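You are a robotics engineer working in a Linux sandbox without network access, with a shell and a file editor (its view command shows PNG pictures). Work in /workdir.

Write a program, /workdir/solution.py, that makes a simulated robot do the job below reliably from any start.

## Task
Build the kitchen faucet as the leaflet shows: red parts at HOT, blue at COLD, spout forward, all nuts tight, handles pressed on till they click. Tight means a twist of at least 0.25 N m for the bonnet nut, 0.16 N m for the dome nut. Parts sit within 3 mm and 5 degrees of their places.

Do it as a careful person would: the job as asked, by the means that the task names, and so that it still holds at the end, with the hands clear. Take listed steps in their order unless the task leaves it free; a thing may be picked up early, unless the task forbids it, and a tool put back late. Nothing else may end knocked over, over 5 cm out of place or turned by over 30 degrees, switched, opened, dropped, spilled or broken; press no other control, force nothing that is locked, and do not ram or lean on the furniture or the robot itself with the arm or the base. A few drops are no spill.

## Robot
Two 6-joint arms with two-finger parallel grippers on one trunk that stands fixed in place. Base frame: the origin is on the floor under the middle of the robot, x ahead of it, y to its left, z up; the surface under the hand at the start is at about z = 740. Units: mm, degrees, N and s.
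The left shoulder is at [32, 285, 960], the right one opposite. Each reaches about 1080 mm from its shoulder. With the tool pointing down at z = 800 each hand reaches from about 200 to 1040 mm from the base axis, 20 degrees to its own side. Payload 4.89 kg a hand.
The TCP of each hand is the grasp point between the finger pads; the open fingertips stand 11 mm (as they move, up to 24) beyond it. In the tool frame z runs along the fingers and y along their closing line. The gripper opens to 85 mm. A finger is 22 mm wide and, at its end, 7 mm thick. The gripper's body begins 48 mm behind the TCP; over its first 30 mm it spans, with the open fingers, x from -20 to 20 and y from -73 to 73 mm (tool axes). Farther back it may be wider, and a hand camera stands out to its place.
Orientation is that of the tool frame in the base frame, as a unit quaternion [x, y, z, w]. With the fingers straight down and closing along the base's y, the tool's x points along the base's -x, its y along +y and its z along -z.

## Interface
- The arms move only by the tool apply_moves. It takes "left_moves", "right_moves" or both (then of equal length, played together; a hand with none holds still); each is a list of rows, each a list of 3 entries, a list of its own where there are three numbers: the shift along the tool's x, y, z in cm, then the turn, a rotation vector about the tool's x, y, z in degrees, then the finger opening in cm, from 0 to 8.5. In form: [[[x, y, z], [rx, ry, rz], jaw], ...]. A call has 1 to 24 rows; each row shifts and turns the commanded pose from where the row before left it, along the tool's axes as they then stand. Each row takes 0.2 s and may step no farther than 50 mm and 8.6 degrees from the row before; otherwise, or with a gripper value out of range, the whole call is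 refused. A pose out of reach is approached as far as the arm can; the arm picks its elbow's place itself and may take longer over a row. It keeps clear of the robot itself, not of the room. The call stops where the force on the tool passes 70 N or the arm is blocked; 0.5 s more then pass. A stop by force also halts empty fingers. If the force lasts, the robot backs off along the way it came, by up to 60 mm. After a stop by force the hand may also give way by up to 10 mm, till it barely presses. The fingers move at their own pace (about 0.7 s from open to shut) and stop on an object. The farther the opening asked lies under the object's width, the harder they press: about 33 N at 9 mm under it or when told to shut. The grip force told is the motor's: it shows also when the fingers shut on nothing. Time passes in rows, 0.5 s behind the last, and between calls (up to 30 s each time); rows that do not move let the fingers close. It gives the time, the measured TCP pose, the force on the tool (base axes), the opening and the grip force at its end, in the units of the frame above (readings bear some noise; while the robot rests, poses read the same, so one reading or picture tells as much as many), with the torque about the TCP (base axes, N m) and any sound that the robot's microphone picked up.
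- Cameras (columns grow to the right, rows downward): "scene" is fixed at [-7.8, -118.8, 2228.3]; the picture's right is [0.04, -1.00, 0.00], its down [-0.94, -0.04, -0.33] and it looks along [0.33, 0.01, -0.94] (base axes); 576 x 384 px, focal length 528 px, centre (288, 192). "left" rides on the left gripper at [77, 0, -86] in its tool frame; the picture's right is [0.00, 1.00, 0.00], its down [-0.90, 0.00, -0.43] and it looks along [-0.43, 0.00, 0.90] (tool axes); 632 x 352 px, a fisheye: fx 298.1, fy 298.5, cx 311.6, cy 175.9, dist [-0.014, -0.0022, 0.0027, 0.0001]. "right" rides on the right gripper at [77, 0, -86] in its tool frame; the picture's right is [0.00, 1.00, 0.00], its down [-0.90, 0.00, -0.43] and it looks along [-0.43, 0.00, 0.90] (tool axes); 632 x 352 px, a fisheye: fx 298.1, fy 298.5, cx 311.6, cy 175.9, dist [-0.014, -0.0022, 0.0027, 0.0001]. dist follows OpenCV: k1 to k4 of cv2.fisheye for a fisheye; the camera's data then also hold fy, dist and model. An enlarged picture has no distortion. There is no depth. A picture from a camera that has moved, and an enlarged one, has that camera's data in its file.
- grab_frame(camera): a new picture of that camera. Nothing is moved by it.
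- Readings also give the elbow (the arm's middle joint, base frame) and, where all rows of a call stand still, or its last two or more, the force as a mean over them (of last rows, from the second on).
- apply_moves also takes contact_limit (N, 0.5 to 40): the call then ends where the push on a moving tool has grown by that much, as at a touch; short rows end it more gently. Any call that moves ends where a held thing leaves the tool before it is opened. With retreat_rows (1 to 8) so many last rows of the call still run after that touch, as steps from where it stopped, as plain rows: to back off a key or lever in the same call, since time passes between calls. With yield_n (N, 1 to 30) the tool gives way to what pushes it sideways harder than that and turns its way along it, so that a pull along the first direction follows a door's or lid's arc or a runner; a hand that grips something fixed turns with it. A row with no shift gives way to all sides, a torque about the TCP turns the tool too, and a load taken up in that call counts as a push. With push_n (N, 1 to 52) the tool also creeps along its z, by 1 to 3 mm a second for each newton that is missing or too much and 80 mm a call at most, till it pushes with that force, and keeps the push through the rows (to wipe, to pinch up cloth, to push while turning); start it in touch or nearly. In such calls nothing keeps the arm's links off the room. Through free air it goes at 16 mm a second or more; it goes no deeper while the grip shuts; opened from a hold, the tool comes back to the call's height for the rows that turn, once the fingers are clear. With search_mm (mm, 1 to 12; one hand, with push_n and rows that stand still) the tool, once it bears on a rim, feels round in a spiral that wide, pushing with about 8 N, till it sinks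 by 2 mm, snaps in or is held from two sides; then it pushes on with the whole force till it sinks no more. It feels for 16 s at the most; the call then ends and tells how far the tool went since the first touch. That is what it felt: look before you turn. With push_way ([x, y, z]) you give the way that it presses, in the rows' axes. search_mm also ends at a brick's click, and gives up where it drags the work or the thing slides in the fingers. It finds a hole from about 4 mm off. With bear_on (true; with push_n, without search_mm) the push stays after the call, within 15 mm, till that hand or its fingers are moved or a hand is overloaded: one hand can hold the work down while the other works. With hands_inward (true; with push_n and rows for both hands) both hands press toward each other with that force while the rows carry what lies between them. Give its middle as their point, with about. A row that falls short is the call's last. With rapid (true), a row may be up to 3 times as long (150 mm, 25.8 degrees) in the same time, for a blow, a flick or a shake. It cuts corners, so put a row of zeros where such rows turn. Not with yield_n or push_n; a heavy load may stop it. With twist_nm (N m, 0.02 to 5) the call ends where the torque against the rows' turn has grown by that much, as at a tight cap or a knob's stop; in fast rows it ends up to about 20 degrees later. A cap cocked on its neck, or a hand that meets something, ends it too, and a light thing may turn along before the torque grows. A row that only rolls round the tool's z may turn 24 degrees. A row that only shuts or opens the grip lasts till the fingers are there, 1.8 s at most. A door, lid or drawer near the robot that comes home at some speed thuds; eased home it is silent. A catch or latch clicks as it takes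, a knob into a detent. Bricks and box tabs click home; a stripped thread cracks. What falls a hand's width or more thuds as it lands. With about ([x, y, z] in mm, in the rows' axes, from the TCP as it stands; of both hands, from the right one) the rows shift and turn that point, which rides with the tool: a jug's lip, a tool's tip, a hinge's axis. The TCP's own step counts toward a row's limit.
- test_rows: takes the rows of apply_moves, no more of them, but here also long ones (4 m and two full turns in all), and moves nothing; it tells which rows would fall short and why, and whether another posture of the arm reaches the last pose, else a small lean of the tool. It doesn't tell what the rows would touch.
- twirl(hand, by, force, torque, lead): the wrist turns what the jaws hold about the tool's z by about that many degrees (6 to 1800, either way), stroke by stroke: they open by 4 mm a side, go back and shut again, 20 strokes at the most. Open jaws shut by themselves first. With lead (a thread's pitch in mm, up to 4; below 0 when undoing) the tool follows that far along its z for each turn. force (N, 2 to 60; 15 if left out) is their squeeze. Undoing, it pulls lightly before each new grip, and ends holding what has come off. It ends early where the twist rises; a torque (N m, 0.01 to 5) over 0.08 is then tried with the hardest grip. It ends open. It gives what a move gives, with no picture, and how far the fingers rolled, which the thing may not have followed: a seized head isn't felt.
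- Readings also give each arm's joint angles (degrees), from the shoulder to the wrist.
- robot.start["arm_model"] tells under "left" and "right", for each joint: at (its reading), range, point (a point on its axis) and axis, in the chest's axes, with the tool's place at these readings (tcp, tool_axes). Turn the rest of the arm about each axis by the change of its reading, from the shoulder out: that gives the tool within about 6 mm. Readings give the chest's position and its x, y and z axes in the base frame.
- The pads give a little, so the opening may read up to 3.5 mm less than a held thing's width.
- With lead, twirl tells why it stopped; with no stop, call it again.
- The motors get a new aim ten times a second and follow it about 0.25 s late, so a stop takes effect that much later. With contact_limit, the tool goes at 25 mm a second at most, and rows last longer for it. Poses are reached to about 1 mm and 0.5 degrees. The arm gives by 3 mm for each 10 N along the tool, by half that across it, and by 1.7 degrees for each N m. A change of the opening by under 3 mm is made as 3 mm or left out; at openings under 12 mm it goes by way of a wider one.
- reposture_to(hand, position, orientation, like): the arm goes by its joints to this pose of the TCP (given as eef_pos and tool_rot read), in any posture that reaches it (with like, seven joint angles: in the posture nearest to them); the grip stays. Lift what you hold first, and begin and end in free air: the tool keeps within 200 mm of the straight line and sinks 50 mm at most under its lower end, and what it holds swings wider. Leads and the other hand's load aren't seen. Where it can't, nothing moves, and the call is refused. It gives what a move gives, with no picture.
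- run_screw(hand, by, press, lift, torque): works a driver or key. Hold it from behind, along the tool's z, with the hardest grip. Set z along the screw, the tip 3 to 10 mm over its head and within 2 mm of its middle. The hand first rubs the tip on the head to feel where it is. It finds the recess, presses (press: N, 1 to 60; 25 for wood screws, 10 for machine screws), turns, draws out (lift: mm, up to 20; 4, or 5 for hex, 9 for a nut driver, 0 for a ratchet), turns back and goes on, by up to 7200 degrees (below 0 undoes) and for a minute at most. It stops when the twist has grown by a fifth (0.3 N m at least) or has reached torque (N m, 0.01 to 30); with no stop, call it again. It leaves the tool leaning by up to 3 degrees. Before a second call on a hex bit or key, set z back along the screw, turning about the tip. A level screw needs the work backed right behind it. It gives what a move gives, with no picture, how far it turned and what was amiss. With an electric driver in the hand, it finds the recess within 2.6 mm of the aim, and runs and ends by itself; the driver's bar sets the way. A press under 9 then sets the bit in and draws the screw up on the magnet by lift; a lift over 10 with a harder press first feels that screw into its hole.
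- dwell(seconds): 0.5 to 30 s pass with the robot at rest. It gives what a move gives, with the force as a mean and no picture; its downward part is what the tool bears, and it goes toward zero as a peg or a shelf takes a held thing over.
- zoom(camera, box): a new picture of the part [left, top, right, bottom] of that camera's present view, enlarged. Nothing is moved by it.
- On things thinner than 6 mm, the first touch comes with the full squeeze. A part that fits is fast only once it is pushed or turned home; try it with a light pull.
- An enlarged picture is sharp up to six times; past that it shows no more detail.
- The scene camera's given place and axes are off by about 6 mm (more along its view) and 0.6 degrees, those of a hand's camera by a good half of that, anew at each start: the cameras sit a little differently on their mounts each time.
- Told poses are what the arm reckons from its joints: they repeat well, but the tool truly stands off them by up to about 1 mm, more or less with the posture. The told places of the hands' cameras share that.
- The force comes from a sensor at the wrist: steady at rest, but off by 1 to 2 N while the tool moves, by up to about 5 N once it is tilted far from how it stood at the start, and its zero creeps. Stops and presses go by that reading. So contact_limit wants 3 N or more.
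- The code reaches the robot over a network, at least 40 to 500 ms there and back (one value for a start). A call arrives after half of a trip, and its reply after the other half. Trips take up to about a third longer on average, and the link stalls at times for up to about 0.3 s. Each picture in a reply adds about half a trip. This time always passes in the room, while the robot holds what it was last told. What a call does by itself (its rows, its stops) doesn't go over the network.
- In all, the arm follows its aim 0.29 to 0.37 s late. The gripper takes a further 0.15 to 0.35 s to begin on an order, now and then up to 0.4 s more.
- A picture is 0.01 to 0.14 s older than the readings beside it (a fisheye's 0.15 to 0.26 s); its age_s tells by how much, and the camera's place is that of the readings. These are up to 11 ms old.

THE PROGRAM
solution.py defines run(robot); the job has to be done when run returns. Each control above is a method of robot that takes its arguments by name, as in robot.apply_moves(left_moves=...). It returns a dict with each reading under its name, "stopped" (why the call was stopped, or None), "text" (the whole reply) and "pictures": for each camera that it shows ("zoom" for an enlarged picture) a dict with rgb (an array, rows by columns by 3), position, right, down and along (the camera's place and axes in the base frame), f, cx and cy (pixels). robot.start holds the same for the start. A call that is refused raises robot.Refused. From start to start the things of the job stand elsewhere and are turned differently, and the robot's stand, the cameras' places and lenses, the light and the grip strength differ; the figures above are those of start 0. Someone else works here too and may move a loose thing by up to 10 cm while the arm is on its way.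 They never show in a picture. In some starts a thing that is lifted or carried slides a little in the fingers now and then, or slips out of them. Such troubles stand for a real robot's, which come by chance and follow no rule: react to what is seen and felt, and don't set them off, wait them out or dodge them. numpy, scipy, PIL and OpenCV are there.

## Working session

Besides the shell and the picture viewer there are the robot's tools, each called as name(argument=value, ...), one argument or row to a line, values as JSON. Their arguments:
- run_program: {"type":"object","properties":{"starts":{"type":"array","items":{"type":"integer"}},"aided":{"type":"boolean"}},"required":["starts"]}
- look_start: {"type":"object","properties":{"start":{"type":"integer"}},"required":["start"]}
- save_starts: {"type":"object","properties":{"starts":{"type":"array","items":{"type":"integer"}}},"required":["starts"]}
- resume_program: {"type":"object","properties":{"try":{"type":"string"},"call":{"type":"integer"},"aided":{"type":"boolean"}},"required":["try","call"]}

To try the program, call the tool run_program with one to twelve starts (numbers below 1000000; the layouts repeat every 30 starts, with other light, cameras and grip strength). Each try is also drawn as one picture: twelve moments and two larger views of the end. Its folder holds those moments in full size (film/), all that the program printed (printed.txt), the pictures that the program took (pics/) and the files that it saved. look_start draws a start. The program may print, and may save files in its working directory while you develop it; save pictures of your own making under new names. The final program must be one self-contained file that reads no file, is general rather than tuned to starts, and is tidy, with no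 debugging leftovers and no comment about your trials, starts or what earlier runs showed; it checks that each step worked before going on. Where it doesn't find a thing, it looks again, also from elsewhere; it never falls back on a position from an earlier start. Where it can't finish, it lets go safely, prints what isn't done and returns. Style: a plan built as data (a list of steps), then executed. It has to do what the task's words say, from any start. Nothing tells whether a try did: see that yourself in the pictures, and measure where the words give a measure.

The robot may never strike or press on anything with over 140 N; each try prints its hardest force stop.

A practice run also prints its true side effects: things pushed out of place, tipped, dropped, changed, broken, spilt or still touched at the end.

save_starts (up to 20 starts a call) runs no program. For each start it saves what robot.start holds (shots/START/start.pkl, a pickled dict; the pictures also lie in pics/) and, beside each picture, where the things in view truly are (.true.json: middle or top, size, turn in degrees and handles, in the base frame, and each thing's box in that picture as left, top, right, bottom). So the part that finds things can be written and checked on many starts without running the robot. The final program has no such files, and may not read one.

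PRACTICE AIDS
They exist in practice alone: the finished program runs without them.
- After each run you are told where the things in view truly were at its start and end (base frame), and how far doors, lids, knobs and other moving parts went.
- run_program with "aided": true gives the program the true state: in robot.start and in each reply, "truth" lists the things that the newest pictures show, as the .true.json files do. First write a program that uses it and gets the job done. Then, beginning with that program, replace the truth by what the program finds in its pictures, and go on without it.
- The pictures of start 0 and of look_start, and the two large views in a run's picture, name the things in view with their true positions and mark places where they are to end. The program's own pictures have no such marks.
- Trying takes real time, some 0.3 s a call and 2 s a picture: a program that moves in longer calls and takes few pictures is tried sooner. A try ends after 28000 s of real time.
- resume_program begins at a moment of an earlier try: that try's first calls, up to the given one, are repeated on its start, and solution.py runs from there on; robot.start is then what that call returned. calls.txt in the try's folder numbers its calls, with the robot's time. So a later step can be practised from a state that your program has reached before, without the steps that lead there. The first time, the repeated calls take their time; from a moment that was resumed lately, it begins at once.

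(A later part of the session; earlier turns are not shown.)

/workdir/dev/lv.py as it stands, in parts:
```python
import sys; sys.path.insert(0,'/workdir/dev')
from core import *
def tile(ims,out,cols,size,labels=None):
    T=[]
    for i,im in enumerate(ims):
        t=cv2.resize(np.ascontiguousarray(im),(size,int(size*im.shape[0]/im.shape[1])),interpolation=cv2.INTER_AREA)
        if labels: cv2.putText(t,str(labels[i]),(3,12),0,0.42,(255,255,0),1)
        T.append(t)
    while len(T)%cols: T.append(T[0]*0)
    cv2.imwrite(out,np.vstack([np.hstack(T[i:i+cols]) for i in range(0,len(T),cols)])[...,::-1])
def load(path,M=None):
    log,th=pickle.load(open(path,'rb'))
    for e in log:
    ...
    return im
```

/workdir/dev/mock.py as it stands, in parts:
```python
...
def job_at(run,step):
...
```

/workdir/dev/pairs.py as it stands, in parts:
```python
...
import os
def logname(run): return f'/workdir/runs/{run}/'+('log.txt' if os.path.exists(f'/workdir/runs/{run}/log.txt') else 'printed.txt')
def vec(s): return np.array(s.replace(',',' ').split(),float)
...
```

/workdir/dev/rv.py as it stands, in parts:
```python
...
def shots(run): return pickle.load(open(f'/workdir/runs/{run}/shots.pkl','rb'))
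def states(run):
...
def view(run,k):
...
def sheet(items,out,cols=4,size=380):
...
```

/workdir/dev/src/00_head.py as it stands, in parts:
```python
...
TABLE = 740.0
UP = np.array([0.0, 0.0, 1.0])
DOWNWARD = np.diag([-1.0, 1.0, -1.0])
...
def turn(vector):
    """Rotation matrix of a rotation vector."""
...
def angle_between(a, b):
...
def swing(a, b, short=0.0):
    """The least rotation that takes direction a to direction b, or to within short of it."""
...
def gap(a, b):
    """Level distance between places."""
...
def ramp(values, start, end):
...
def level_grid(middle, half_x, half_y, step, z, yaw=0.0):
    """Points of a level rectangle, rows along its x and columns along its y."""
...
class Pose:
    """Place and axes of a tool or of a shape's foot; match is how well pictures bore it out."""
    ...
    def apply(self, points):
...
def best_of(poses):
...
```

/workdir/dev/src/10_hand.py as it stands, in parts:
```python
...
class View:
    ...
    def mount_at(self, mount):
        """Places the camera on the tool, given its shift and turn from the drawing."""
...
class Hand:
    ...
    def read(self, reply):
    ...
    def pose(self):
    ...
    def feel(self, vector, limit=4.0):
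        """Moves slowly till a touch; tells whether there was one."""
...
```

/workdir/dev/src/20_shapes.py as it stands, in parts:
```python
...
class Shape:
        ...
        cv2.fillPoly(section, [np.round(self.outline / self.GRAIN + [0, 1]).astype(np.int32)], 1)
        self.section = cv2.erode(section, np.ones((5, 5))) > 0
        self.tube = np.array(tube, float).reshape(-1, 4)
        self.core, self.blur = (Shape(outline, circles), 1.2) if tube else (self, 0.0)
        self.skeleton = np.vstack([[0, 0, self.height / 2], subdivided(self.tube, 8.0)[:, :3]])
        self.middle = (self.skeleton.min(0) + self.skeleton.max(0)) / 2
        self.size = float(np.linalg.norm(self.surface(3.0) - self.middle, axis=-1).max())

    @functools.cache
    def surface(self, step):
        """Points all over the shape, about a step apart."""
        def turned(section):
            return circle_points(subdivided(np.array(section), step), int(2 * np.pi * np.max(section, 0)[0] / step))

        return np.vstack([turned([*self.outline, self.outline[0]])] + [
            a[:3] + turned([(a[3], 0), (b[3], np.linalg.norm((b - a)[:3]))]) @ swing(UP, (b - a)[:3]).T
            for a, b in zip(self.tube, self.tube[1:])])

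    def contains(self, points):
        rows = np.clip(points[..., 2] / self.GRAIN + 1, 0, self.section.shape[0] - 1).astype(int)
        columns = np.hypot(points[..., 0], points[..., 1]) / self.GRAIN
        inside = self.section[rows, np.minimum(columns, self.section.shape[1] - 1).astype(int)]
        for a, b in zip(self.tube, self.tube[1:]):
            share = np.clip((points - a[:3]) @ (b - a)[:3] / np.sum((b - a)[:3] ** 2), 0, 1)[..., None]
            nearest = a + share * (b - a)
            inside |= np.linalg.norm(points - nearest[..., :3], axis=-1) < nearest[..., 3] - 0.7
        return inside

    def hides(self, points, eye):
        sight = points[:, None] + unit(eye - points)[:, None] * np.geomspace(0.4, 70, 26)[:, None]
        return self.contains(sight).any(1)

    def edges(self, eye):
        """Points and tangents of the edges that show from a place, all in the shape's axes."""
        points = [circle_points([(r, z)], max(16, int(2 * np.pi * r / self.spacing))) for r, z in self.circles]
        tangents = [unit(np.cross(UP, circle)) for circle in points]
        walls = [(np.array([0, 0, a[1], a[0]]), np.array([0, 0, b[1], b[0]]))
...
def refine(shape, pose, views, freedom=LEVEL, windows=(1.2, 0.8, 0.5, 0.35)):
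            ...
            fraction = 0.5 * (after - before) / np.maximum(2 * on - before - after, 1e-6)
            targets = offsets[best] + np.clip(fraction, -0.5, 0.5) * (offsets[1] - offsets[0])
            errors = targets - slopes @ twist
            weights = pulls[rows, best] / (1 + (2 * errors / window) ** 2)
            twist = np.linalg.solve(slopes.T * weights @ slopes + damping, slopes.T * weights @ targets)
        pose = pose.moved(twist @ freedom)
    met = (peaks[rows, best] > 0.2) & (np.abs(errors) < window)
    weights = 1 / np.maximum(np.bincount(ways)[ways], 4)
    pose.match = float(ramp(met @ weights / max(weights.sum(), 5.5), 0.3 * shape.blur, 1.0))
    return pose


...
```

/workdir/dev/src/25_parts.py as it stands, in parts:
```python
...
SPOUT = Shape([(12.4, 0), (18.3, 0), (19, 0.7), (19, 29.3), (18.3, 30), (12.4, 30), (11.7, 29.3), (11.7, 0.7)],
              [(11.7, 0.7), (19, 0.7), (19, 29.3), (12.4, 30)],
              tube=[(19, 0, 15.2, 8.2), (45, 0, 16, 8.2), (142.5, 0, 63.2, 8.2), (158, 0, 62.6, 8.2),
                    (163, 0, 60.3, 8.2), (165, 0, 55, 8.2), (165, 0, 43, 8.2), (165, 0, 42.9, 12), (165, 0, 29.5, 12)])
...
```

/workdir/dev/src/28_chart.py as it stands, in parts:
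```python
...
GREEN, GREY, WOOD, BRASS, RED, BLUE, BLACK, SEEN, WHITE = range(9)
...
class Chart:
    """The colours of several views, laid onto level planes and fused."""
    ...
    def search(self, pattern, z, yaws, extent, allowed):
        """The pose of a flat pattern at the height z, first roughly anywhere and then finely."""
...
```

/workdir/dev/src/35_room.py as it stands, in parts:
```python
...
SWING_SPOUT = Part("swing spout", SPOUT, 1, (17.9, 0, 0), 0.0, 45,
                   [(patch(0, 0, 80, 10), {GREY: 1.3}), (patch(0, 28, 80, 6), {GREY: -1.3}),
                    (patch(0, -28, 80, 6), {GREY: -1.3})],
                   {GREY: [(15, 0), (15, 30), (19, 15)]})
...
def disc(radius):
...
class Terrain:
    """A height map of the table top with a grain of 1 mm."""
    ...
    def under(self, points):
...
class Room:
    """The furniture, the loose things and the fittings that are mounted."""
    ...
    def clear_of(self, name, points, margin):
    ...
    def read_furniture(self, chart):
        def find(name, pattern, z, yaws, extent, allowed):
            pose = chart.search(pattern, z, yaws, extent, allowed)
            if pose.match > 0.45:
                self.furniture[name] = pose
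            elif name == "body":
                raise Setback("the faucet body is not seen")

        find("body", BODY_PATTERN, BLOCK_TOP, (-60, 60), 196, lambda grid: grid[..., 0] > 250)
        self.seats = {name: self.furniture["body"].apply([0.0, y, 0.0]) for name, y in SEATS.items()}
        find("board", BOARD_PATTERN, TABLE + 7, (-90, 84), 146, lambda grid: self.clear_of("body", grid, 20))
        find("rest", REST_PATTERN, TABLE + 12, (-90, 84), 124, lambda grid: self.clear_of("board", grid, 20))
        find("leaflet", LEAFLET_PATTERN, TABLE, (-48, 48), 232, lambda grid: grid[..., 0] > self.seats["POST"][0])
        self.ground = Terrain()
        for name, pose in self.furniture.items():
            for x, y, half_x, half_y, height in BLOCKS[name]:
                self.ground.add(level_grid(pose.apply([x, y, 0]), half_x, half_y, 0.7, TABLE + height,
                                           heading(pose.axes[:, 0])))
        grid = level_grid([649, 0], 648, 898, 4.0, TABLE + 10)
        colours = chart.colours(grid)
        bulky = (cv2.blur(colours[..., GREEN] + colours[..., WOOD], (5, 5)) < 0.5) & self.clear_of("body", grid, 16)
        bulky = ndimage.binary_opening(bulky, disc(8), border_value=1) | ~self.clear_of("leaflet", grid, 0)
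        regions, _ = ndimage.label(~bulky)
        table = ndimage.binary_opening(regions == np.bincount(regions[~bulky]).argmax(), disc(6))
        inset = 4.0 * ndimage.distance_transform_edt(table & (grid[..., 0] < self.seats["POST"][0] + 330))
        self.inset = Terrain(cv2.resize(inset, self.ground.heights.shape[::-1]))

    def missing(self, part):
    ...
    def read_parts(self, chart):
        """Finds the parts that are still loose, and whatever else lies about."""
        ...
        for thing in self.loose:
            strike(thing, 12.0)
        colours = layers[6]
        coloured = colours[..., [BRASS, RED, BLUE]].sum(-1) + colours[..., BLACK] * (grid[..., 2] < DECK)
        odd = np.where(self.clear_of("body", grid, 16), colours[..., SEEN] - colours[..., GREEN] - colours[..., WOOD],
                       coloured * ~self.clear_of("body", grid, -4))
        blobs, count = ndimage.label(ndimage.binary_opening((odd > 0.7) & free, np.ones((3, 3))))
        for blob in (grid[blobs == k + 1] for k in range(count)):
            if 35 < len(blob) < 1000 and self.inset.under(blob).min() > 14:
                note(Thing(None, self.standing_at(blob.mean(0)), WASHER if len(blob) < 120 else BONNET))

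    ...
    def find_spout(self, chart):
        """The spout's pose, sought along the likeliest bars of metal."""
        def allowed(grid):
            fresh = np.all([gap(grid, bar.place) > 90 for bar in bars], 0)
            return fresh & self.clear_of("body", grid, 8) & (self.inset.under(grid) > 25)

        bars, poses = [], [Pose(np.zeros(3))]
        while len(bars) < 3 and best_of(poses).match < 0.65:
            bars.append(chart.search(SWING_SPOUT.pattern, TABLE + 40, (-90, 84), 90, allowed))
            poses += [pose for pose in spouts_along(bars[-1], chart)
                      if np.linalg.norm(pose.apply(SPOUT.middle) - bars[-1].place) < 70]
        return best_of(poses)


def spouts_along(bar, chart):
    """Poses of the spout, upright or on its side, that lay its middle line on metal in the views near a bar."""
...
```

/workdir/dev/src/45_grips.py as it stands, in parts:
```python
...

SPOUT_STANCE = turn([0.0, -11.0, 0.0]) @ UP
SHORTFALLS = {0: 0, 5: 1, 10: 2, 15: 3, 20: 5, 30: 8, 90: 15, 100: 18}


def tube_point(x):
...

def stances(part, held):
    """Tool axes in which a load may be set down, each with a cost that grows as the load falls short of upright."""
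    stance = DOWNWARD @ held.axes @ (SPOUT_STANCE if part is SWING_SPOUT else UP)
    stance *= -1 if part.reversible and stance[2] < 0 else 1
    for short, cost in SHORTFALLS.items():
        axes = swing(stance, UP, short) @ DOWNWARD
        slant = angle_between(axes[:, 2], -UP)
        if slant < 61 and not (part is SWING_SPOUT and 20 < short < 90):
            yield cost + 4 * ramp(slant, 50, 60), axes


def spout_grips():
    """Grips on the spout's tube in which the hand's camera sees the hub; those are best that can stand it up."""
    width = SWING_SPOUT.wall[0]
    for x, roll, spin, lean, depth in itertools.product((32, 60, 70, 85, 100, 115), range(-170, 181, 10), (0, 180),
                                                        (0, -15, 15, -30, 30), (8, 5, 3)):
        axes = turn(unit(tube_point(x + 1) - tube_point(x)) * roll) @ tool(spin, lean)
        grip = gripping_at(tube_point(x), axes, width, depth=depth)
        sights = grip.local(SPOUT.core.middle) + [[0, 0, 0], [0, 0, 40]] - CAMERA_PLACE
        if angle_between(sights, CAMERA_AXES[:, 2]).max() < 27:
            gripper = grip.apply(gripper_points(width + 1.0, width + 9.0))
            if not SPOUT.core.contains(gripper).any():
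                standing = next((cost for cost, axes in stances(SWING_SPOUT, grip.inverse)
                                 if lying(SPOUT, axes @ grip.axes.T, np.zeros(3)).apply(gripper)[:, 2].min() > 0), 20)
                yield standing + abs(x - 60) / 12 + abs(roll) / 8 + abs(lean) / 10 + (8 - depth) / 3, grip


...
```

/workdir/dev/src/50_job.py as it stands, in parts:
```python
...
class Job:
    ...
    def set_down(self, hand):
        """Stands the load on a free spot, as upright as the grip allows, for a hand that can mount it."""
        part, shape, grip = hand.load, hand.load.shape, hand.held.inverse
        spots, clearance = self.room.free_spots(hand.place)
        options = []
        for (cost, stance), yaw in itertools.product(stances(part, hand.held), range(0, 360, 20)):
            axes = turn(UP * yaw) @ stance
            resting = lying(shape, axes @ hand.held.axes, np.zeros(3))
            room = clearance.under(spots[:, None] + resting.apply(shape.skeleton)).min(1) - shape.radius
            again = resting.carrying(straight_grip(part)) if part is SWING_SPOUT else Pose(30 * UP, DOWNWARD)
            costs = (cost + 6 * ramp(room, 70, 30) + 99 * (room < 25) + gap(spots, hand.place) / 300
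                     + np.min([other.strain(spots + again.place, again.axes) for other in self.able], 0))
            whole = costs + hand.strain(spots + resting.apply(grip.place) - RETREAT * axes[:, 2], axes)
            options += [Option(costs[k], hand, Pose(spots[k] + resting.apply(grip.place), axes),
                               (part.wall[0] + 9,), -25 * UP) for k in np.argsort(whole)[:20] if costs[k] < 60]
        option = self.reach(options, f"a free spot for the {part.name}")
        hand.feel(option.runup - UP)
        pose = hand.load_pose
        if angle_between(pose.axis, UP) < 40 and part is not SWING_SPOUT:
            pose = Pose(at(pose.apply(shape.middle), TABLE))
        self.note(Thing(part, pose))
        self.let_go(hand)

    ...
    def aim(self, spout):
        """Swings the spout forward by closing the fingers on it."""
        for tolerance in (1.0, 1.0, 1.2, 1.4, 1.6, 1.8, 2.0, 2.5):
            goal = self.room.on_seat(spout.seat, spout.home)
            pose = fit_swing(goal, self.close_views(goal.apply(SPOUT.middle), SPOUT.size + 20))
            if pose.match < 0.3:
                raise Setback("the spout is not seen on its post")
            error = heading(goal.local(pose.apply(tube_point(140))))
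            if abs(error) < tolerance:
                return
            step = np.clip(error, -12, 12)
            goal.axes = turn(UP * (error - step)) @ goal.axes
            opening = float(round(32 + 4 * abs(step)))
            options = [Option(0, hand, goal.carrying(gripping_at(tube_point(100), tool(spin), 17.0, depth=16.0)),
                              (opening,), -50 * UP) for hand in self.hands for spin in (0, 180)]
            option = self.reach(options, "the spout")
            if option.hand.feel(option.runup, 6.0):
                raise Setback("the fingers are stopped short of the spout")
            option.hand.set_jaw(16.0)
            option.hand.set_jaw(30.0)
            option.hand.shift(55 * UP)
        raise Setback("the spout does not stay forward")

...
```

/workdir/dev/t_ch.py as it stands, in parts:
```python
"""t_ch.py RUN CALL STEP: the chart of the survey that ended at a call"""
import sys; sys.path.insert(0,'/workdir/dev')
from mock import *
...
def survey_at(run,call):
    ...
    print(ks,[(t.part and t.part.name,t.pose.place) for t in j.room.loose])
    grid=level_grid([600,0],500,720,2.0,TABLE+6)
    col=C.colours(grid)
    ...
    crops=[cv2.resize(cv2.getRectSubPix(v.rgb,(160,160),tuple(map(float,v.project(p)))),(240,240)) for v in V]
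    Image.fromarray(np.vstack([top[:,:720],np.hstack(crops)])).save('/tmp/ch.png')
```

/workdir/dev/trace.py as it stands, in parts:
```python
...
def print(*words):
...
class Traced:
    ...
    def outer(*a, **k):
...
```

View /tmp/ch.png

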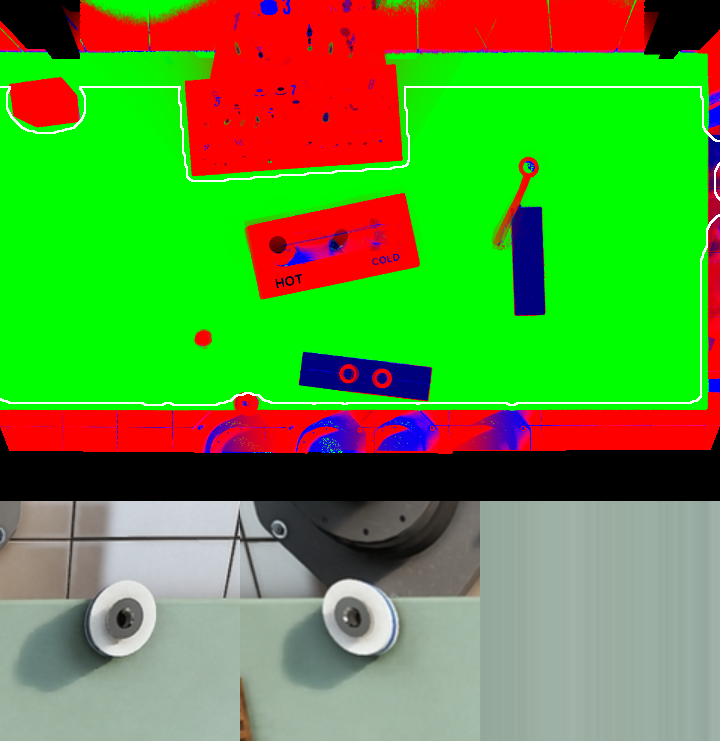

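```bash
cd /workdir; for r in 126 78 99; do echo $r; grep -v test: runs/026_start$r/log.txt | sed -n '/mount the swing spout/,/mount the slip ring at POST/p' | grep -v 'sits?\|   fit\|watch\|fixture\|seat \|chart' | cut -c1-170 | head -48; done
```

```text
126
[980s c514] == mount the swing spout at POST
[1001s c523]   inspect [ 774.5 -332.8  757.1] tilt 89.6 m 0.75 true [860.0, -311.0, 755.0] tilt 90 
[1015s c527]    last [ 775.  -332.3  757.1] tilt 89.6 m 0.77 moved 0.7 v152 
[1019s c528]   straddle right [ 774.7 -332.3  758.4] tilt 89.6 m 0.77 tool [ 836.3 -316.2  772.9] yaw 15 tilt 18 jaw 32 v152 
[1021s c530]   grasp open 17.9 held [63.   5.4 14.3] m 0.59 slant 74 able ['left', 'right'] 
[1036s c536]   set down [ 570.6 -303.6  755.4] tilt 24.0 m 0.59 tool tilt 52 yaw 20 
[1044s c542]   inspect [ 567.9 -307.4  753.3] tilt 78.2 m 0.16 true [648.0, -249.0, 755.0] tilt 90 
[1115s c586]   inspect [ 566.  -281.   757.5] tilt 90.8 m 0.84 true [648.0, -249.0, 755.0] tilt 90 
[1124s c589]    last [ 566.5 -280.8  757.5] tilt 90.8 m 0.85 moved 0.6 v170 
[1128s c590]   straddle right [ 566.1 -280.7  758.3] tilt 90.3 m 0.85 tool [ 625.2 -256.1  773.9] yaw 23 tilt 19 jaw 32 v170 
[1130s c592]   grasp open 17.9 held [63.9  4.4 16. ] m 0.69 slant 73 able ['left', 'right'] (cpu 14)
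[1146s c598]   set down [ 574.8 -246.6  757. ] tilt 24.6 m 0.69 tool tilt 51 yaw -80 
[1154s c604]   inspect [ 598.8 -248.9  746.7] tilt 8.2 m 0.17 true [609.0, -332.0, 755.0] tilt 90 
[1226s c648]   inspect [ 589.6 -247.1  756.2] tilt 89.5 m 0.58 true [609.0, -332.0, 755.0] tilt 90 
[1235s c651]    last [ 589.6 -246.6  756.2] tilt 89.5 m 0.57 moved 0.5 v188 
[1240s c652]   straddle right [ 589.5 -247.   756.4] tilt 89.9 m 0.57 tool [ 605.8 -308.8  771.2] yaw -75 tilt 17 jaw 32 v188 
[1242s c654]   grasp open 17.9 held [62.7  7.  13.9] m 0.52 slant 75 able ['left', 'right'] (cpu 16)
[1254s c659]   set down [ 573.  -259.6  756. ] tilt 24.6 m 0.52 tool tilt 52 yaw -80 
[1263s c665]   inspect [ 601.5 -260.   745.5] tilt 7.9 m 0.19 true [609.0, -344.0, 755.0] tilt 90 
[1335s c709]   inspect [ 591.2 -257.7  759. ] tilt 88.1 m 0.73 true [609.0, -344.0, 755.0] tilt 90 
[1344s c712]    last [ 591.8 -257.8  759. ] tilt 88.1 m 0.92 moved 0.6 v206 
[1348s c713]   straddle right [ 591.2 -257.8  758.7] tilt 88.5 m 0.75 tool [ 603.2 -330.6  770.4] yaw -79 tilt 31 jaw 32 v206 
[1350s c715]   grasp open 17.9 held [57.3  5.3 47.3] m 0.64 slant 71 able ['left', 'right'] (cpu 16)
[1362s c720]   set down [ 599.5 -265.4  746.1] tilt 18.3 m 0.64 tool tilt 55 yaw -60 
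[1362s c720] !! mount the swing spout at POST: the swing spout is not gripped straight
[1450s c776]   inspect [736.    6.9 787.6] tilt 16.7 m 0.13 true [617.0, -352.0, 755.0] tilt 90 
[1450s c776]   sits False true [617.0, -352.0, 755.0] tilt 90 
[1461s c782]   inspect [ 604.4 -265.2  760.1] tilt 88.7 m 0.70 true [617.0, -352.0, 755.0] tilt 90 
[1470s c785]    last [ 605.7 -264.9  760.1] tilt 88.7 m 0.82 moved 1.3 v226 
[1474s c786]   straddle right [ 604.4 -265.2  759.6] tilt 90.4 m 0.71 tool [ 623.2 -305.   773.8] yaw -105 tilt 39 jaw 32 v226 
[1476s c788]   grasp open 17.9 held [32.1 -9.9 31.1] m 0.66 slant 52 able ['left', 'right'] 
[1490s c793]   set down [ 606.4 -258.2  747. ] tilt 20.9 m 0.66 tool tilt 33 yaw -100 
[1498s c799]   inspect [ 605.7 -257.4  742.9] tilt 11.9 m 0.80 true [594.0, -342.0, 766.0] tilt 12 
[1505s c802]    last [ 606.8 -258.   742.9] tilt 11.9 m 0.89 moved 1.3 v230 
[1512s c805]   straddle right [ 605.8 -257.7  742.9] tilt 11.7 m 0.80 tool [ 594.7 -329.6  772.7] yaw -98 tilt 3 jaw 32 v230 
[1514s c807]   grasp open 17.6 held [73.8 -0.8 26.1] m 0.81 slant 15 able ['left', 'right'] 
[1540s c820]   lower ok [735.    9.2 794.8] 
[1550s c828]   sits True true [658.0, 27.0, 829.0] tilt 3 
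[1550s c828] == mount the slip ring at POST
78
[936s c552] == mount the swing spout at POST
[946s c559]   inspect [ 414.6 -454.2  742.1] tilt 12.9 m 0.85 true [484.0, -405.0, 766.0] tilt 12 
[956s c562]    last [ 414.1 -454.5  742.1] tilt 12.9 m 1.00 moved 0.6 v165 
[960s c563]   straddle right [ 414.5 -454.6  742.1] tilt 12.7 m 0.88 tool [ 478.3 -409.8  770.5] yaw 37 tilt 13 jaw 32 v165 
[961s c565]   grasp open 18.0 held [70.3 -0.1 44.5] m 0.99 slant 1 able ['left', 'right'] 
[965s c567]    stop: apply_moves stopped in row 15 (right hand): the held thing left the tool; the commanded pose is now the measured one
[965s c567] !! mount the swing spout at POST: the swing spout slipped out of the right hand
[1042s c624]   inspect [526.8 143.9 786.4] tilt 14.7 m 0.18 true [434.0, -288.0, 762.0] tilt 105 
[1042s c624]   sits False true [434.0, -288.0, 762.0] tilt 105 
[1056s c631]   inspect [ 411.4 -370.9  777.5] tilt 102.0 m 0.78 true [434.0, -288.0, 762.0] tilt 105 
[1069s c635]    last [ 412.3 -371.2  777.5] tilt 102.0 m 0.29 moved 0.9 v185 
[1069s c635] !! mount the swing spout at POST: the swing spout is no longer where it was seen
[1152s c692]   inspect [526.7 143.6 785.5] tilt 15.0 m 0.22 true [434.0, -288.0, 762.0] tilt 105 
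[1152s c692]   sits False true [434.0, -288.0, 762.0] tilt 105 
[1166s c699]   inspect [ 411.2 -371.1  777.3] tilt 102.1 m 0.80 true [434.0, -288.0, 762.0] tilt 105 
[1176s c702]    last [ 411.7 -371.4  777.3] tilt 102.1 m 0.73 moved 0.6 v204 
[1180s c703]   straddle right [ 411.2 -371.3  778. ] tilt 102.4 m 0.79 tool [ 423.  -306.   784.3] yaw 79 tilt 29 jaw 25 v204 
[1182s c705]   grasp open 18.0 held [64.9  5.5 15.5] m 0.63 slant 74 able ['left', 'right'] 
[1196s c711]   set down [ 313.6 -461.9  755.6] tilt 24.0 m 0.63 tool tilt 52 yaw -0 
[1206s c718]   inspect [ 324.6 -428.3  729.6] tilt 0.7 m 0.22 true [403.0, -438.0, 755.0] tilt 90 
[1269s c762]   inspect [ 315.7 -441.8  758.7] tilt 90.0 m 0.75 true [403.0, -438.0, 755.0] tilt 90 
[1278s c765]    last [ 315.7 -442.7  758.7] tilt 90.0 m 0.93 moved 0.9 v222 
[1282s c766]   straddle right [ 315.7 -442.   758.8] tilt 89.6 m 0.74 tool [ 378.5 -432.6  775. ] yaw 6 tilt 29 jaw 32 v222 
[1284s c768]   grasp open 18.0 held [63.9  4.6 14.1] m 0.78 slant 65 able ['left', 'right'] (cpu 15)
[1298s c774]   set down [ 289.8 -446.3  755.4] tilt 19.8 m 0.78 tool tilt 47 yaw 0 
[1308s c781]   inspect [ 289.4 -446.4  742.4] tilt 10.4 m 0.83 true [374.0, -454.0, 766.0] tilt 12 
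[1316s c784]    last [ 289.3 -446.8  742.4] tilt 10.4 m 0.94 moved 0.4 v226 
[1320s c785]   straddle right [ 289.5 -446.5  742.4] tilt 10.1 m 0.86 tool [ 354.9 -452.6  771.7] yaw -6 tilt 11 jaw 32 v226 
[1322s c787]   grasp open 18.0 held [59.3 -2.3 40.8] m 0.76 slant 1 able ['left', 'right'] 
[1348s c802]   lower ok [524.  146.6 793.4] 
[1358s c810]   sits True true [446.0, 137.0, 829.0] tilt 3 
[1358s c810] == mount the slip ring at POST
99
[944s c551] == mount the swing spout at POST
[955s c558]   inspect [ 492.  -369.9  762.2] tilt 92.1 m 0.46 true [406.0, -369.0, 755.0] tilt 96 
[1018s c602]   inspect [ 491.7 -370.2  763.3] tilt 94.5 m 0.60 true [406.0, -369.0, 755.0] tilt 96 
[1029s c605]    last [ 489.1 -369.5  763.3] tilt 94.5 m 0.79 moved 2.7 v171 
[1034s c607]   straddle right [ 491.9 -370.4  761.8] tilt 95.9 m 0.69 tool [ 449.8 -354.8  773.9] yaw 21 tilt 45 jaw 32 v171 
[1036s c609]   grasp open 18.0 held [-30.4 -11.1  31.8] m 0.58 slant 51 able ['left', 'right'] (cpu 16)
[1050s c614]   set down [ 496.4 -285.5  746.4] tilt 21.1 m 0.58 tool tilt 32 yaw 0 
[1057s c620]   inspect [ 498.6 -284.   743. ] tilt 11.6 m 0.85 true [415.0, -279.0, 766.0] tilt 12 
[1075s c625]    last [ 500.2 -284.7  743. ] tilt 11.6 m 0.97 moved 1.7 v175 
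[1079s c626]   straddle left [ 499.8 -284.5  740.7] tilt 10.6 m 0.80 tool [ 433.8 -279.4  768.6] yaw 177 tilt 12 jaw 32 v175 
[1081s c628]   grasp open 18.0 held [59.  -0.7 40.6] m 0.72 slant 1 able ['left', 'right'] 
[1100s c640]   lower ok [474.2  16.3 792.7] 
[1109s c648]   sits True true [394.0, 19.0, 829.0] tilt 3 
[1109s c648] == mount the slip ring at POST
```

```bash
cd /workdir; grep -h 'swing \[' runs/02[56]_start*/log.txt | sed -E 's/.* m ([0-9.]+) off ([-0-9.]+).*/\1(\2)/' | tr '\n' ' '; echo; python3 - <<'EOF'
import sys; sys.path.insert(0,'dev')
from rv import *
sheet([('026_start78',185),('026_start78',204),('026_start126',153),('026_start126',154),('026_start99',171),('026_start126',207)],'/tmp/s.png',3,330)
EOF
```

```text
0.48(-10.8) 0.44(-1.1) 0.47(-0.6) 0.41(-0.0) 0.54(-10.4) 0.55(-0.5) 0.58(0.3) 0.54(-10.0) 0.53(-0.0) 0.57(1.5) 0.53(0.8) 0.43(-7.6) 0.58(-0.3) 0.49(-0.4) 0.61(-8.6) 0.57(-1.2) 0.60(-0.8) 0.56(-0.5) 0.46(-12.0) 0.48(-1.8) 0.55(-1.2) 0.42(-1.5) 0.42(-1.2) 0.45(-1.0) 0.53(-7.3) 0.59(-0.2) 0.51(-1.1) 0.59(-0.1) 0.46(-12.7) 0.63(-0.5) 0.55(-1.3) 0.63(-0.5) 0.40(-10.5) 0.58(-0.2) 0.63(0.3) 0.49(-9.1) 0.49(0.2) 0.56(0.5) 0.50(-4.7) 0.55(-0.4) 0.53(0.5) 0.50(-12.9) 0.52(-0.9) 0.62(-1.4) 0.53(0.2) 0.51(-8.7) 0.51(-0.4) 0.57(-0.6) 0.53(-9.4) 0.61(-0.6) 0.60(-0.2) 0.42(-7.9) 0.52(-0.4) 0.49(-0.6) 
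```

View /tmp/s.png

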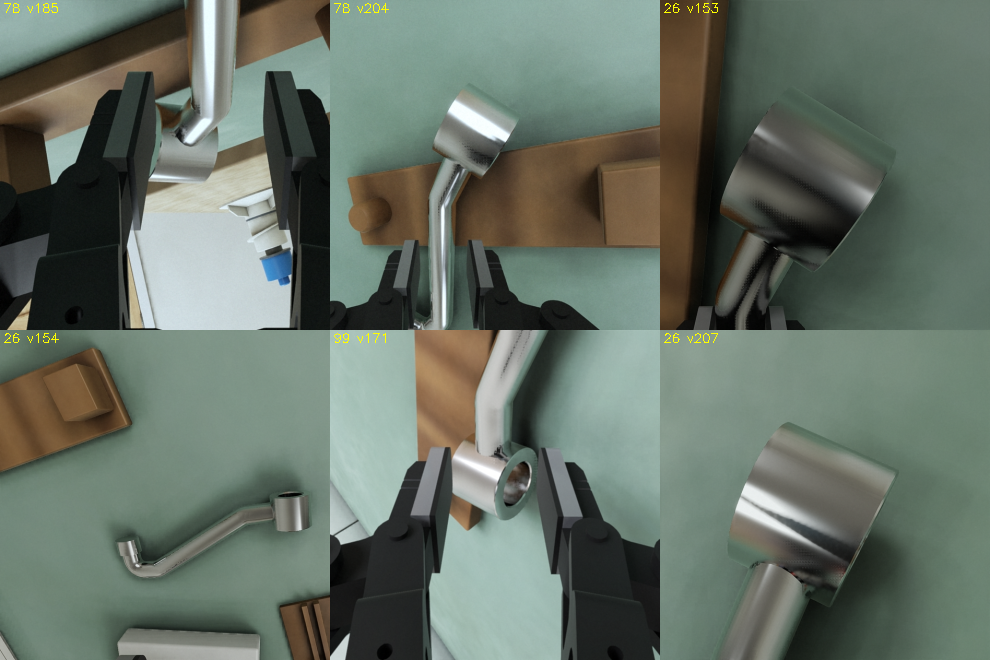

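```bash
cd /workdir; python3 - <<'EOF'
import sys; sys.path.insert(0,'dev'); from edit import sub
sub('45_grips.py',
('''SPOUT_STANCE = turn([0.0, -11.0, 0.0]) @ UP
SHORTFALLS = {0: 0, 5: 1, 10: 2, 15: 3, 20: 5, 30: 8, 90: 15, 100: 18}
''','''SHORTFALLS = {0: 0, 5: 1, 10: 2, 15: 3, 20: 5, 30: 8, 90: 15, 100: 18}
SPOUT_ROLLS = {0: 0, 5: 1, 10: 2, 15: 4, 20: 7, 90: 18}
'''),
('''def stances(part, held):
    """Tool axes in which a load may be set down, each with a cost that grows as the load falls short of upright."""
    stance = DOWNWARD @ held.axes @ (SPOUT_STANCE if part is SWING_SPOUT else UP)
    stance *= -1 if part.reversible and stance[2] < 0 else 1
    for short, cost in SHORTFALLS.items():
        axes = swing(stance, UP, short) @ DOWNWARD
        slant = angle_between(axes[:, 2], -UP)
        if slant < 61 and not (part is SWING_SPOUT and 20 < short < 90):
            yield cost + 4 * ramp(slant, 50, 60), axes
''','''@functools.cache
def spout_stance(roll):
    """The vertical in the spout's axes when it rests on both its ends, rolled by an angle."""
    ups = turn(np.outer(np.arange(-20, 20, 0.25), [0, 1, 0])) @ turn([-roll, 0, 0]) @ UP
    return ups[((SPOUT.surface(3.0) - SPOUT.middle) @ ups.T).min(0).argmax()]


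def stances(part, held):
    """Tool axes in which a load may be set down, each with a cost that grows as the load falls short of upright."""
    axes = DOWNWARD @ held.axes
    if part is SWING_SPOUT:
        swings = [(cost, swing(axes @ spout_stance(np.copysign(roll, axes[2, 1])), UP))
                  for roll, cost in SPOUT_ROLLS.items()]
    else:
        axis = axes[:, 2] * (-1 if part.reversible and axes[2, 2] < 0 else 1)
        swings = [(cost, swing(axis, UP, short)) for short, cost in SHORTFALLS.items()]
    for cost, rotation in swings:
        slant = angle_between(rotation[:, 2], UP)
        if slant < 61:
            yield cost + 4 * ramp(slant, 50, 60), rotation @ DOWNWARD
'''),
('''axes @ grip.axes.T, np.zeros(3)).apply(gripper)[:, 2].min() > 0), 20)''','''axes @ grip.axes.T, np.zeros(3)).apply(gripper)[:, 2].min() > 1), 24)'''))
sub('50_job.py',('''        hand.feel(option.runup - UP)
''','''        hand.feel(option.runup - UP * (1 + 2 * shape.blur))
'''),('pose.match < 0.3:','pose.match < 0.33:'))
sub('20_shapes.py',('''    pose.match = float(ramp(met @ weights / max(weights.sum(), 5.5), 0.3 * shape.blur, 1.0))''',
'''    pose.match = float(max(met @ weights / max(weights.sum(), 5.5) - 0.3 * shape.blur, 0) / (1 - 0.4 * shape.blur))'''))
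sub('35_room.py',('''        grid = level_grid([649, 0], 648, 898, 4.0, TABLE + 10)
        colours = chart.colours(grid)
        bulky = (cv2.blur(colours[..., GREEN] + colours[..., WOOD], (5, 5)) < 0.5) & self.clear_of("body", grid, 16)
        bulky = ndimage.binary_opening(bulky, disc(8), border_value=1) | ~self.clear_of("leaflet", grid, 0)
        regions, _ = ndimage.label(~bulky)
        table = ndimage.binary_opening(regions == np.bincount(regions[~bulky]).argmax(), disc(6))
        inset = 4.0 * ndimage.distance_transform_edt(table & (grid[..., 0] < self.seats["POST"][0] + 330))
        self.inset = Terrain(cv2.resize(inset, self.ground.heights.shape[::-1]))
''','''        self.inset = self.table_inset(chart)

    def table_inset(self, chart):
        """A map of the distance from the table's edges and from the bulky things that are no part of the job."""
        grid = level_grid([649, 0], 648, 898, 4.0, TABLE + 10)
        colours = chart.colours(grid)
        odd = (cv2.blur(colours[..., GREEN] + colours[..., WOOD], (5, 5)) < 0.5) & self.clear_of("body", grid, 16)
        usable = self.clear_of("leaflet", grid, 0) & (grid[..., 0] < self.seats["POST"][0] + 330)
        bare = ndimage.binary_opening(usable & ~ndimage.binary_opening(odd, disc(8), border_value=1), disc(6))
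        regions, _ = ndimage.label(bare)
        table = (regions == np.bincount(regions[bare]).argmax()).astype(np.uint8)
        for operation, radius in ((cv2.MORPH_CLOSE, 24), (cv2.MORPH_OPEN, 14)):
            table = cv2.morphologyEx(table, operation, disc(radius))
        table = (table > 0) & usable & ~ndimage.binary_opening(odd & (table > 0), disc(8))
        return Terrain(cv2.resize(4.0 * ndimage.distance_transform_edt(table), self.ground.heights.shape[::-1]))
'''),('''and self.inset.under(blob).min() > 14:''','''and self.inset.under(blob).max() > 24:'''))
EOF
sed -i 's/^print(sorted(round.*//' dev/t_kin.py; python3 dev/t_kin.py | tail -16; python3 -c "
import sys; sys.path.insert(0,'dev')
from core import *
print([(r,spout_stance(r)) for r in (0,10,-10,20,90,-90)])"; python3 dev/t_ch.py 026_start77 489 16 295 227 753
```

```text
[ 427.7 -277.2 1261.9] -1.4814378283626524 [1.4, -0.1, 0.0, 108.4, 108.3, 90.0, 1.5] 0.0
4177 3.362490177154541
12.2 -0.1 [69.8, 1.1, 29.0] 40.9 49.4 -0.9 [[0.0, -1.9], [1.0, 0.5], [2.0, 2.9], [4.0, 5.1]]
13.1 -0.5 [85.3, 1.1, 36.2] 39.5 53.5 0.9 [[2.7, 0.6], [1.8, 2.7], [2.0, 4.6], [4.0, 6.8]]
13.4 0.2 [59.8, 1.1, 24.2] 40.9 49.4 -0.9 [[0.0, -4.8], [1.0, -2.4], [2.0, 0.1], [4.0, 2.3]]
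13.4 0.2 [59.8, 1.1, 24.2] 40.9 49.4 0.9 [[0.0, -4.8], [1.0, -2.4], [2.0, 0.1], [4.0, 2.3]]
14.0 0.0 [70.3, 1.1, 29.0] 39.5 53.5 -0.9 [[2.7, -3.8], [1.8, -1.6], [2.0, 0.3], [4.0, 2.6]]
14.0 0.0 [70.3, 1.1, 29.0] 39.5 53.5 0.9 [[2.7, -3.8], [1.8, -1.6], [2.0, 0.3], [4.0, 2.6]]
15.1 0.0 [70.2, -0.4, 27.8] 39.1 57.0 -0.9 [[1.3, -5.3], [1.0, -3.1], [2.0, -0.6], [4.0, 1.3]]
15.5 2.3 [69.9, 1.2, 28.9] 31.6 58.4 -0.9 [[3.4, -5.6], [2.4, -3.4], [2.0, -0.8], [4.0, 2.1]]
15.7 1.6 [69.5, 1.1, 28.9] 39.1 57.0 -0.9 [[1.3, -4.1], [1.0, -1.8], [2.0, 0.8], [4.0, 2.8]]
16.2 0.4 [60.3, 1.1, 24.1] 39.5 53.5 -0.9 [[2.7, -6.8], [1.8, -4.6], [2.0, -2.5], [4.0, -0.2]]
16.2 0.4 [60.3, 1.1, 24.1] 39.5 53.5 0.9 [[2.7, -6.8], [1.8, -4.6], [2.0, -2.5], [4.0, -0.2]]
16.6 0.5 [84.9, -0.5, 35.1] 33.3 62.2 0.9 [[4.6, 0.4], [4.8, 2.5], [7.0, 4.1], [18.0, 3.3]]
17.1 2.2 [85.4, 1.2, 36.0] 33.3 62.2 0.9 [[4.6, 1.5], [4.8, 3.7], [7.0, 5.4], [18.0, 5.0]]
17.2 2.3 [32.0, 1.1, 16.5] 40.1 50.0 -1.0 [[0.4, -8.2], [1.0, -6.0], [2.0, -3.2], [4.0, -1.1]]
[(0, array([-0.18,  0.  ,  0.98])), (10, array([-0.18,  0.17,  0.97])), (-10, array([-0.18, -0.17,  0.97])), (20, array([-0.18,  0.34,  0.92])), (90, array([-0.,  1.,  0.])), (-90, array([-0., -1.,  0.]))]
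[131, 132, 133, 134, 135, 136, 137, 138, 139, 140, 141, 142] [('swing spout', array([ 769.4, -340.2,  750.8])), ('slip ring', array([352.,  26., 755.])), ('slip ring', array([344., -44., 755.])), ('dome nut', array([424., 316., 740.])), (None, array([304.4, 228.4, 740. ]))]
```

```bash
cd /workdir; cat > dev/t_ch2.py <<'EOF'
"""all surveys of traced runs again: what differs from the log"""
import sys,re,glob,os; sys.path.insert(0,'/workdir/dev')
from t_ch import *
import time
for run in sys.argv[1:]:
    step=-1; L=open(f'/workdir/runs/{run}/log.txt').read().split('\n')
    for l in L:
        if '] == ' in l: step+=1
        if '  chart ' in l and step>=3:
            call=int(re.match(r'\[\d+s c(\d+)',l)[1])
            if step==3:
                S=shots(run); views=[view(run,k) for k in range(12)]; m=states(run)[4]['mounts']
                for v in views: v.mount_at(m[v.info['hand']=='right'])
                C=Chart(views)
            else: C=survey_at(run,call)[1]
            j=job_at(run,max(step,4)); t=time.time(); j.room.read_furniture(C); j.room.read_parts(C)
            old=[(n,np.array(p.split(),float)) for n,p in re.findall(r'(\w+)\[(.*?)\]',l.split('|')[1])]
            new=[((t.part.name.replace(' ','_') if t.part else 'STRAY'),t.pose.place[:2].round()) for t in j.room.loose]
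            a=[x for x in old if not any(x[0]==y[0] and gap(x[1],y[1])<8 for y in new)]
            b=[x for x in new if not any(x[0]==y[0] and gap(x[1],y[1])<8 for y in old)]
            if a or b: print(run,call,step,'gone',a,'new',b,flush=True)
print('done')
EOF
R=($(cd runs; ls -d 025_* 026_*)); (python3 dev/t_ch2.py ${R[@]:0:8} > /tmp/a.txt 2>&1 &) ; python3 dev/t_ch2.py ${R[@]:8:8} > /tmp/b.txt 2>&1; sleep 20; cat /tmp/a.txt /tmp/b.txt | sed 's/array//g' | cut -c1-250
```

```text
025_start67 88 3 gone [] new [('STRAY', ([768., 656.]))]
025_start67 586 20 gone [] new [('STRAY', ([767., 655.]))]
025_start68 89 3 gone [] new [('STRAY', ([966., 557.]))]
025_start69 89 3 gone [] new [('STRAY', ([762., 579.]))]
025_start69 443 14 gone [] new [('STRAY', ([761., 584.]))]
025_start69 689 20 gone [('swing_spout', ([-114.,  898.])), ('STRAY', ([ 432., -370.]))] new [('swing_spout', ([ 507., -369.])), ('STRAY', ([763., 572.]))]
025_start69 749 20 gone [] new [('STRAY', ([761., 582.]))]
025_start69 801 20 gone [] new [('STRAY', ([761., 577.]))]
025_start71 89 3 gone [] new [('STRAY', ([812., 520.]))]
025_start71 207 6 gone [('swing_spout', ([ 373., -561.]))] new [('swing_spout', ([796., 782.])), ('STRAY', ([ 469., -542.])), ('STRAY', ([641., 698.])), ('STRAY', ([718., 698.])), ('STRAY', ([812., 523.]))]
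025_start71 406 10 gone [] new [('STRAY', ([814., 516.]))]
done
026_start75 88 3 gone [] new [('STRAY', ([ 810., -673.]))]
026_start75 650 20 gone [] new [('STRAY', ([ 788., -675.]))]
026_start76 89 3 gone [] new [('STRAY', ([765., 630.]))]
026_start76 327 10 gone [] new [('STRAY', ([764., 634.]))]
026_start77 489 16 gone [] new [('STRAY', ([304., 228.]))]
026_start77 545 16 gone [] new [('STRAY', ([303., 229.]))]
026_start77 607 16 gone [] new [('STRAY', ([305., 229.]))]
026_start77 675 16 gone [] new [('STRAY', ([303., 229.]))]
026_start77 731 16 gone [] new [('STRAY', ([302., 229.]))]
026_start77 793 16 gone [] new [('STRAY', ([304., 228.]))]
026_start77 860 16 gone [] new [('STRAY', ([303., 229.]))]
026_start77 916 16 gone [] new [('STRAY', ([304., 230.]))]
026_start77 978 16 gone [] new [('STRAY', ([304., 228.]))]
026_start78 611 20 gone [] new [('STRAY', ([ 754., -670.]))]
026_start79 89 3 gone [] new [('STRAY', ([818., 630.]))]
026_start99 89 3 gone [] new [('STRAY', ([761., 577.]))]
026_start99 596 20 gone [] new [('STRAY', ([759., 585.]))]
done
```

```bash
cd /workdir; sed -i 's/level_grid(\[600,0\],500,720,2.0,TABLE+6)/level_grid([600,0],500,898,2.5,TABLE+6)/; s/top\[:,:720\],np.hstack(crops)/top[:,:719],np.hstack(crops)[:,:719]/' dev/t_ch.py; python3 dev/t_ch.py 025_start71 207 6 812 523 760
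```

```text
[52, 53, 54, 55, 56, 57, 58, 59, 60, 61, 62, 63] [('swing spout', array([796.1, 782. , 750.5])), ('hot handle', array([ 296., -398.,  740.])), ('cold handle', array([420., 224., 740.])), ('bonnet nut', array([400., 148., 740.])), ('bonnet nut', array([ 424., -320.,  740.])), ('hot cartridge', array([ 384., -160.,  740.])), ('cold cartridge', array([338., 224., 740.])), ('slip ring', array([ 308., -100.,  755.])), ('slip ring', array([300., -32., 755.])), ('valve cover', array([578., 184., 740.])), ('valve cover', array([ 492., -268.,  740.])), ('dome nut', array([456., 318., 740.])), (None, array([ 468.6, -541.7,  740. ])), (None, array([641., 698., 740.])), (None, array([718., 698., 740.])), (None, array([812.4, 523. , 740. ]))]
```

View /tmp/ch.png

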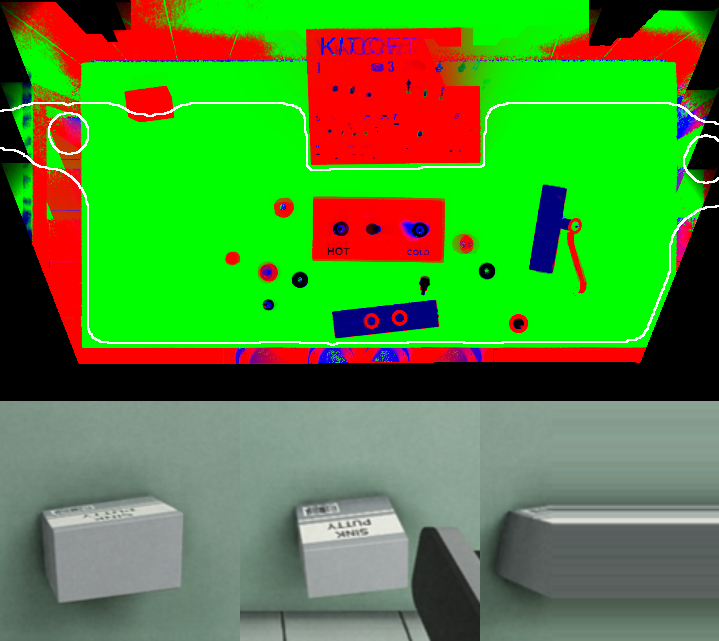

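```bash
cd /workdir; python3 - <<'EOF'
import sys; sys.path.insert(0,'dev'); from edit import sub
sub('35_room.py',('''        bare = ndimage.binary_opening(usable & ~ndimage.binary_opening(odd, disc(8), border_value=1), disc(6))
        regions, _ = ndimage.label(bare)
        table = (regions == np.bincount(regions[bare]).argmax()).astype(np.uint8)
        for operation, radius in ((cv2.MORPH_CLOSE, 24), (cv2.MORPH_OPEN, 14)):
            table = cv2.morphologyEx(table, operation, disc(radius))
        table = (table > 0) & usable & ~ndimage.binary_opening(odd & (table > 0), disc(8))
        return Terrain(cv2.resize(4.0 * ndimage.distance_transform_edt(table), self.ground.heights.shape[::-1]))
''','''        bare = usable & ~ndimage.binary_opening(odd, disc(8), border_value=1)
        bare = cv2.morphologyEx(bare.astype(np.uint8), cv2.MORPH_OPEN, disc(30), borderValue=0)
        corners = cv2.boxPoints(cv2.minAreaRect(cv2.findNonZero(bare)))
        table = cv2.fillConvexPoly(bare, np.round(corners).astype(np.int32), 1) > 0
        table &= usable & ~ndimage.binary_opening(odd & table | ~usable, disc(8))
        return Terrain(cv2.resize(4.0 * ndimage.distance_transform_edt(table), self.ground.heights.shape[::-1]))
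'''),('''        def allowed(grid):
            fresh = np.all([gap(grid, bar.place) > 90 for bar in bars], 0)
            return fresh & self.clear_of("body", grid, 8) & (self.inset.under(grid) > 25)

        bars, poses = [], [Pose(np.zeros(3))]
        while len(bars) < 3 and best_of(poses).match < 0.65:
            bars.append(chart.search(SWING_SPOUT.pattern, TABLE + 40, (-90, 84), 90, allowed))
            poses += [pose for pose in spouts_along(bars[-1], chart)
                      if np.linalg.norm(pose.apply(SPOUT.middle) - bars[-1].place) < 70]
        return best_of(poses)
''','''        def allowed(points):
            fresh = np.all([gap(points, bar.place) > 90 for bar in bars], 0)
            return fresh & self.clear_of("body", points, 8) & (self.inset.under(points) > 25)

        bars, poses = [], [Pose(np.zeros(3))]
        while len(bars) < 3 and best_of(poses).match < 0.65:
            bar = chart.search(SWING_SPOUT.pattern, TABLE + 40, (-90, 84), 90, allowed)
            poses += [pose for pose in spouts_along(bar, chart) if allowed(middle := pose.apply(SPOUT.middle))
                      and np.linalg.norm(middle - bar.place) < 70]
            bars.append(bar)
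        return best_of(poses)
'''))
EOF
cat > dev/t_ch3.py <<'EOF'
import sys; sys.path.insert(0,'/workdir/dev')
from t_ch import *
ims=[];names=[]
for run in sys.argv[1:]:
    views=[view(run,k) for k in range(12)]; m=states(run)[4]['mounts']
    for v in views: v.mount_at(m[v.info['hand']=='right'])
    C=Chart(views); R=Room(); R.read_furniture(C)
    grid=level_grid([600,0],500,898,6.0,TABLE+6); col=C.colours(grid)
    img=(np.clip(np.dstack([col[...,GREY],col[...,GREEN],col[...,BLACK]+0.5*col[...,WOOD]+col[...,BLUE]]),0,1)*255).astype(np.uint8)
    ok=(R.inset.under(grid)>1).astype(np.uint8)
    img[(ok-cv2.erode(ok,np.ones((3,3))))>0]=255
    ims.append(np.ascontiguousarray(img[::-1,::-1])); cv2.putText(ims[-1],run[-3:],(2,160),0,0.45,(255,255,0))
Image.fromarray(np.vstack([np.hstack(ims[k:k+4]) for k in range(0,len(ims),4)])).save('/tmp/ch.png')
EOF
python3 dev/t_ch3.py $(cd runs; ls -d 024_* 025_* 026_*)
```

```text
(no output)
```

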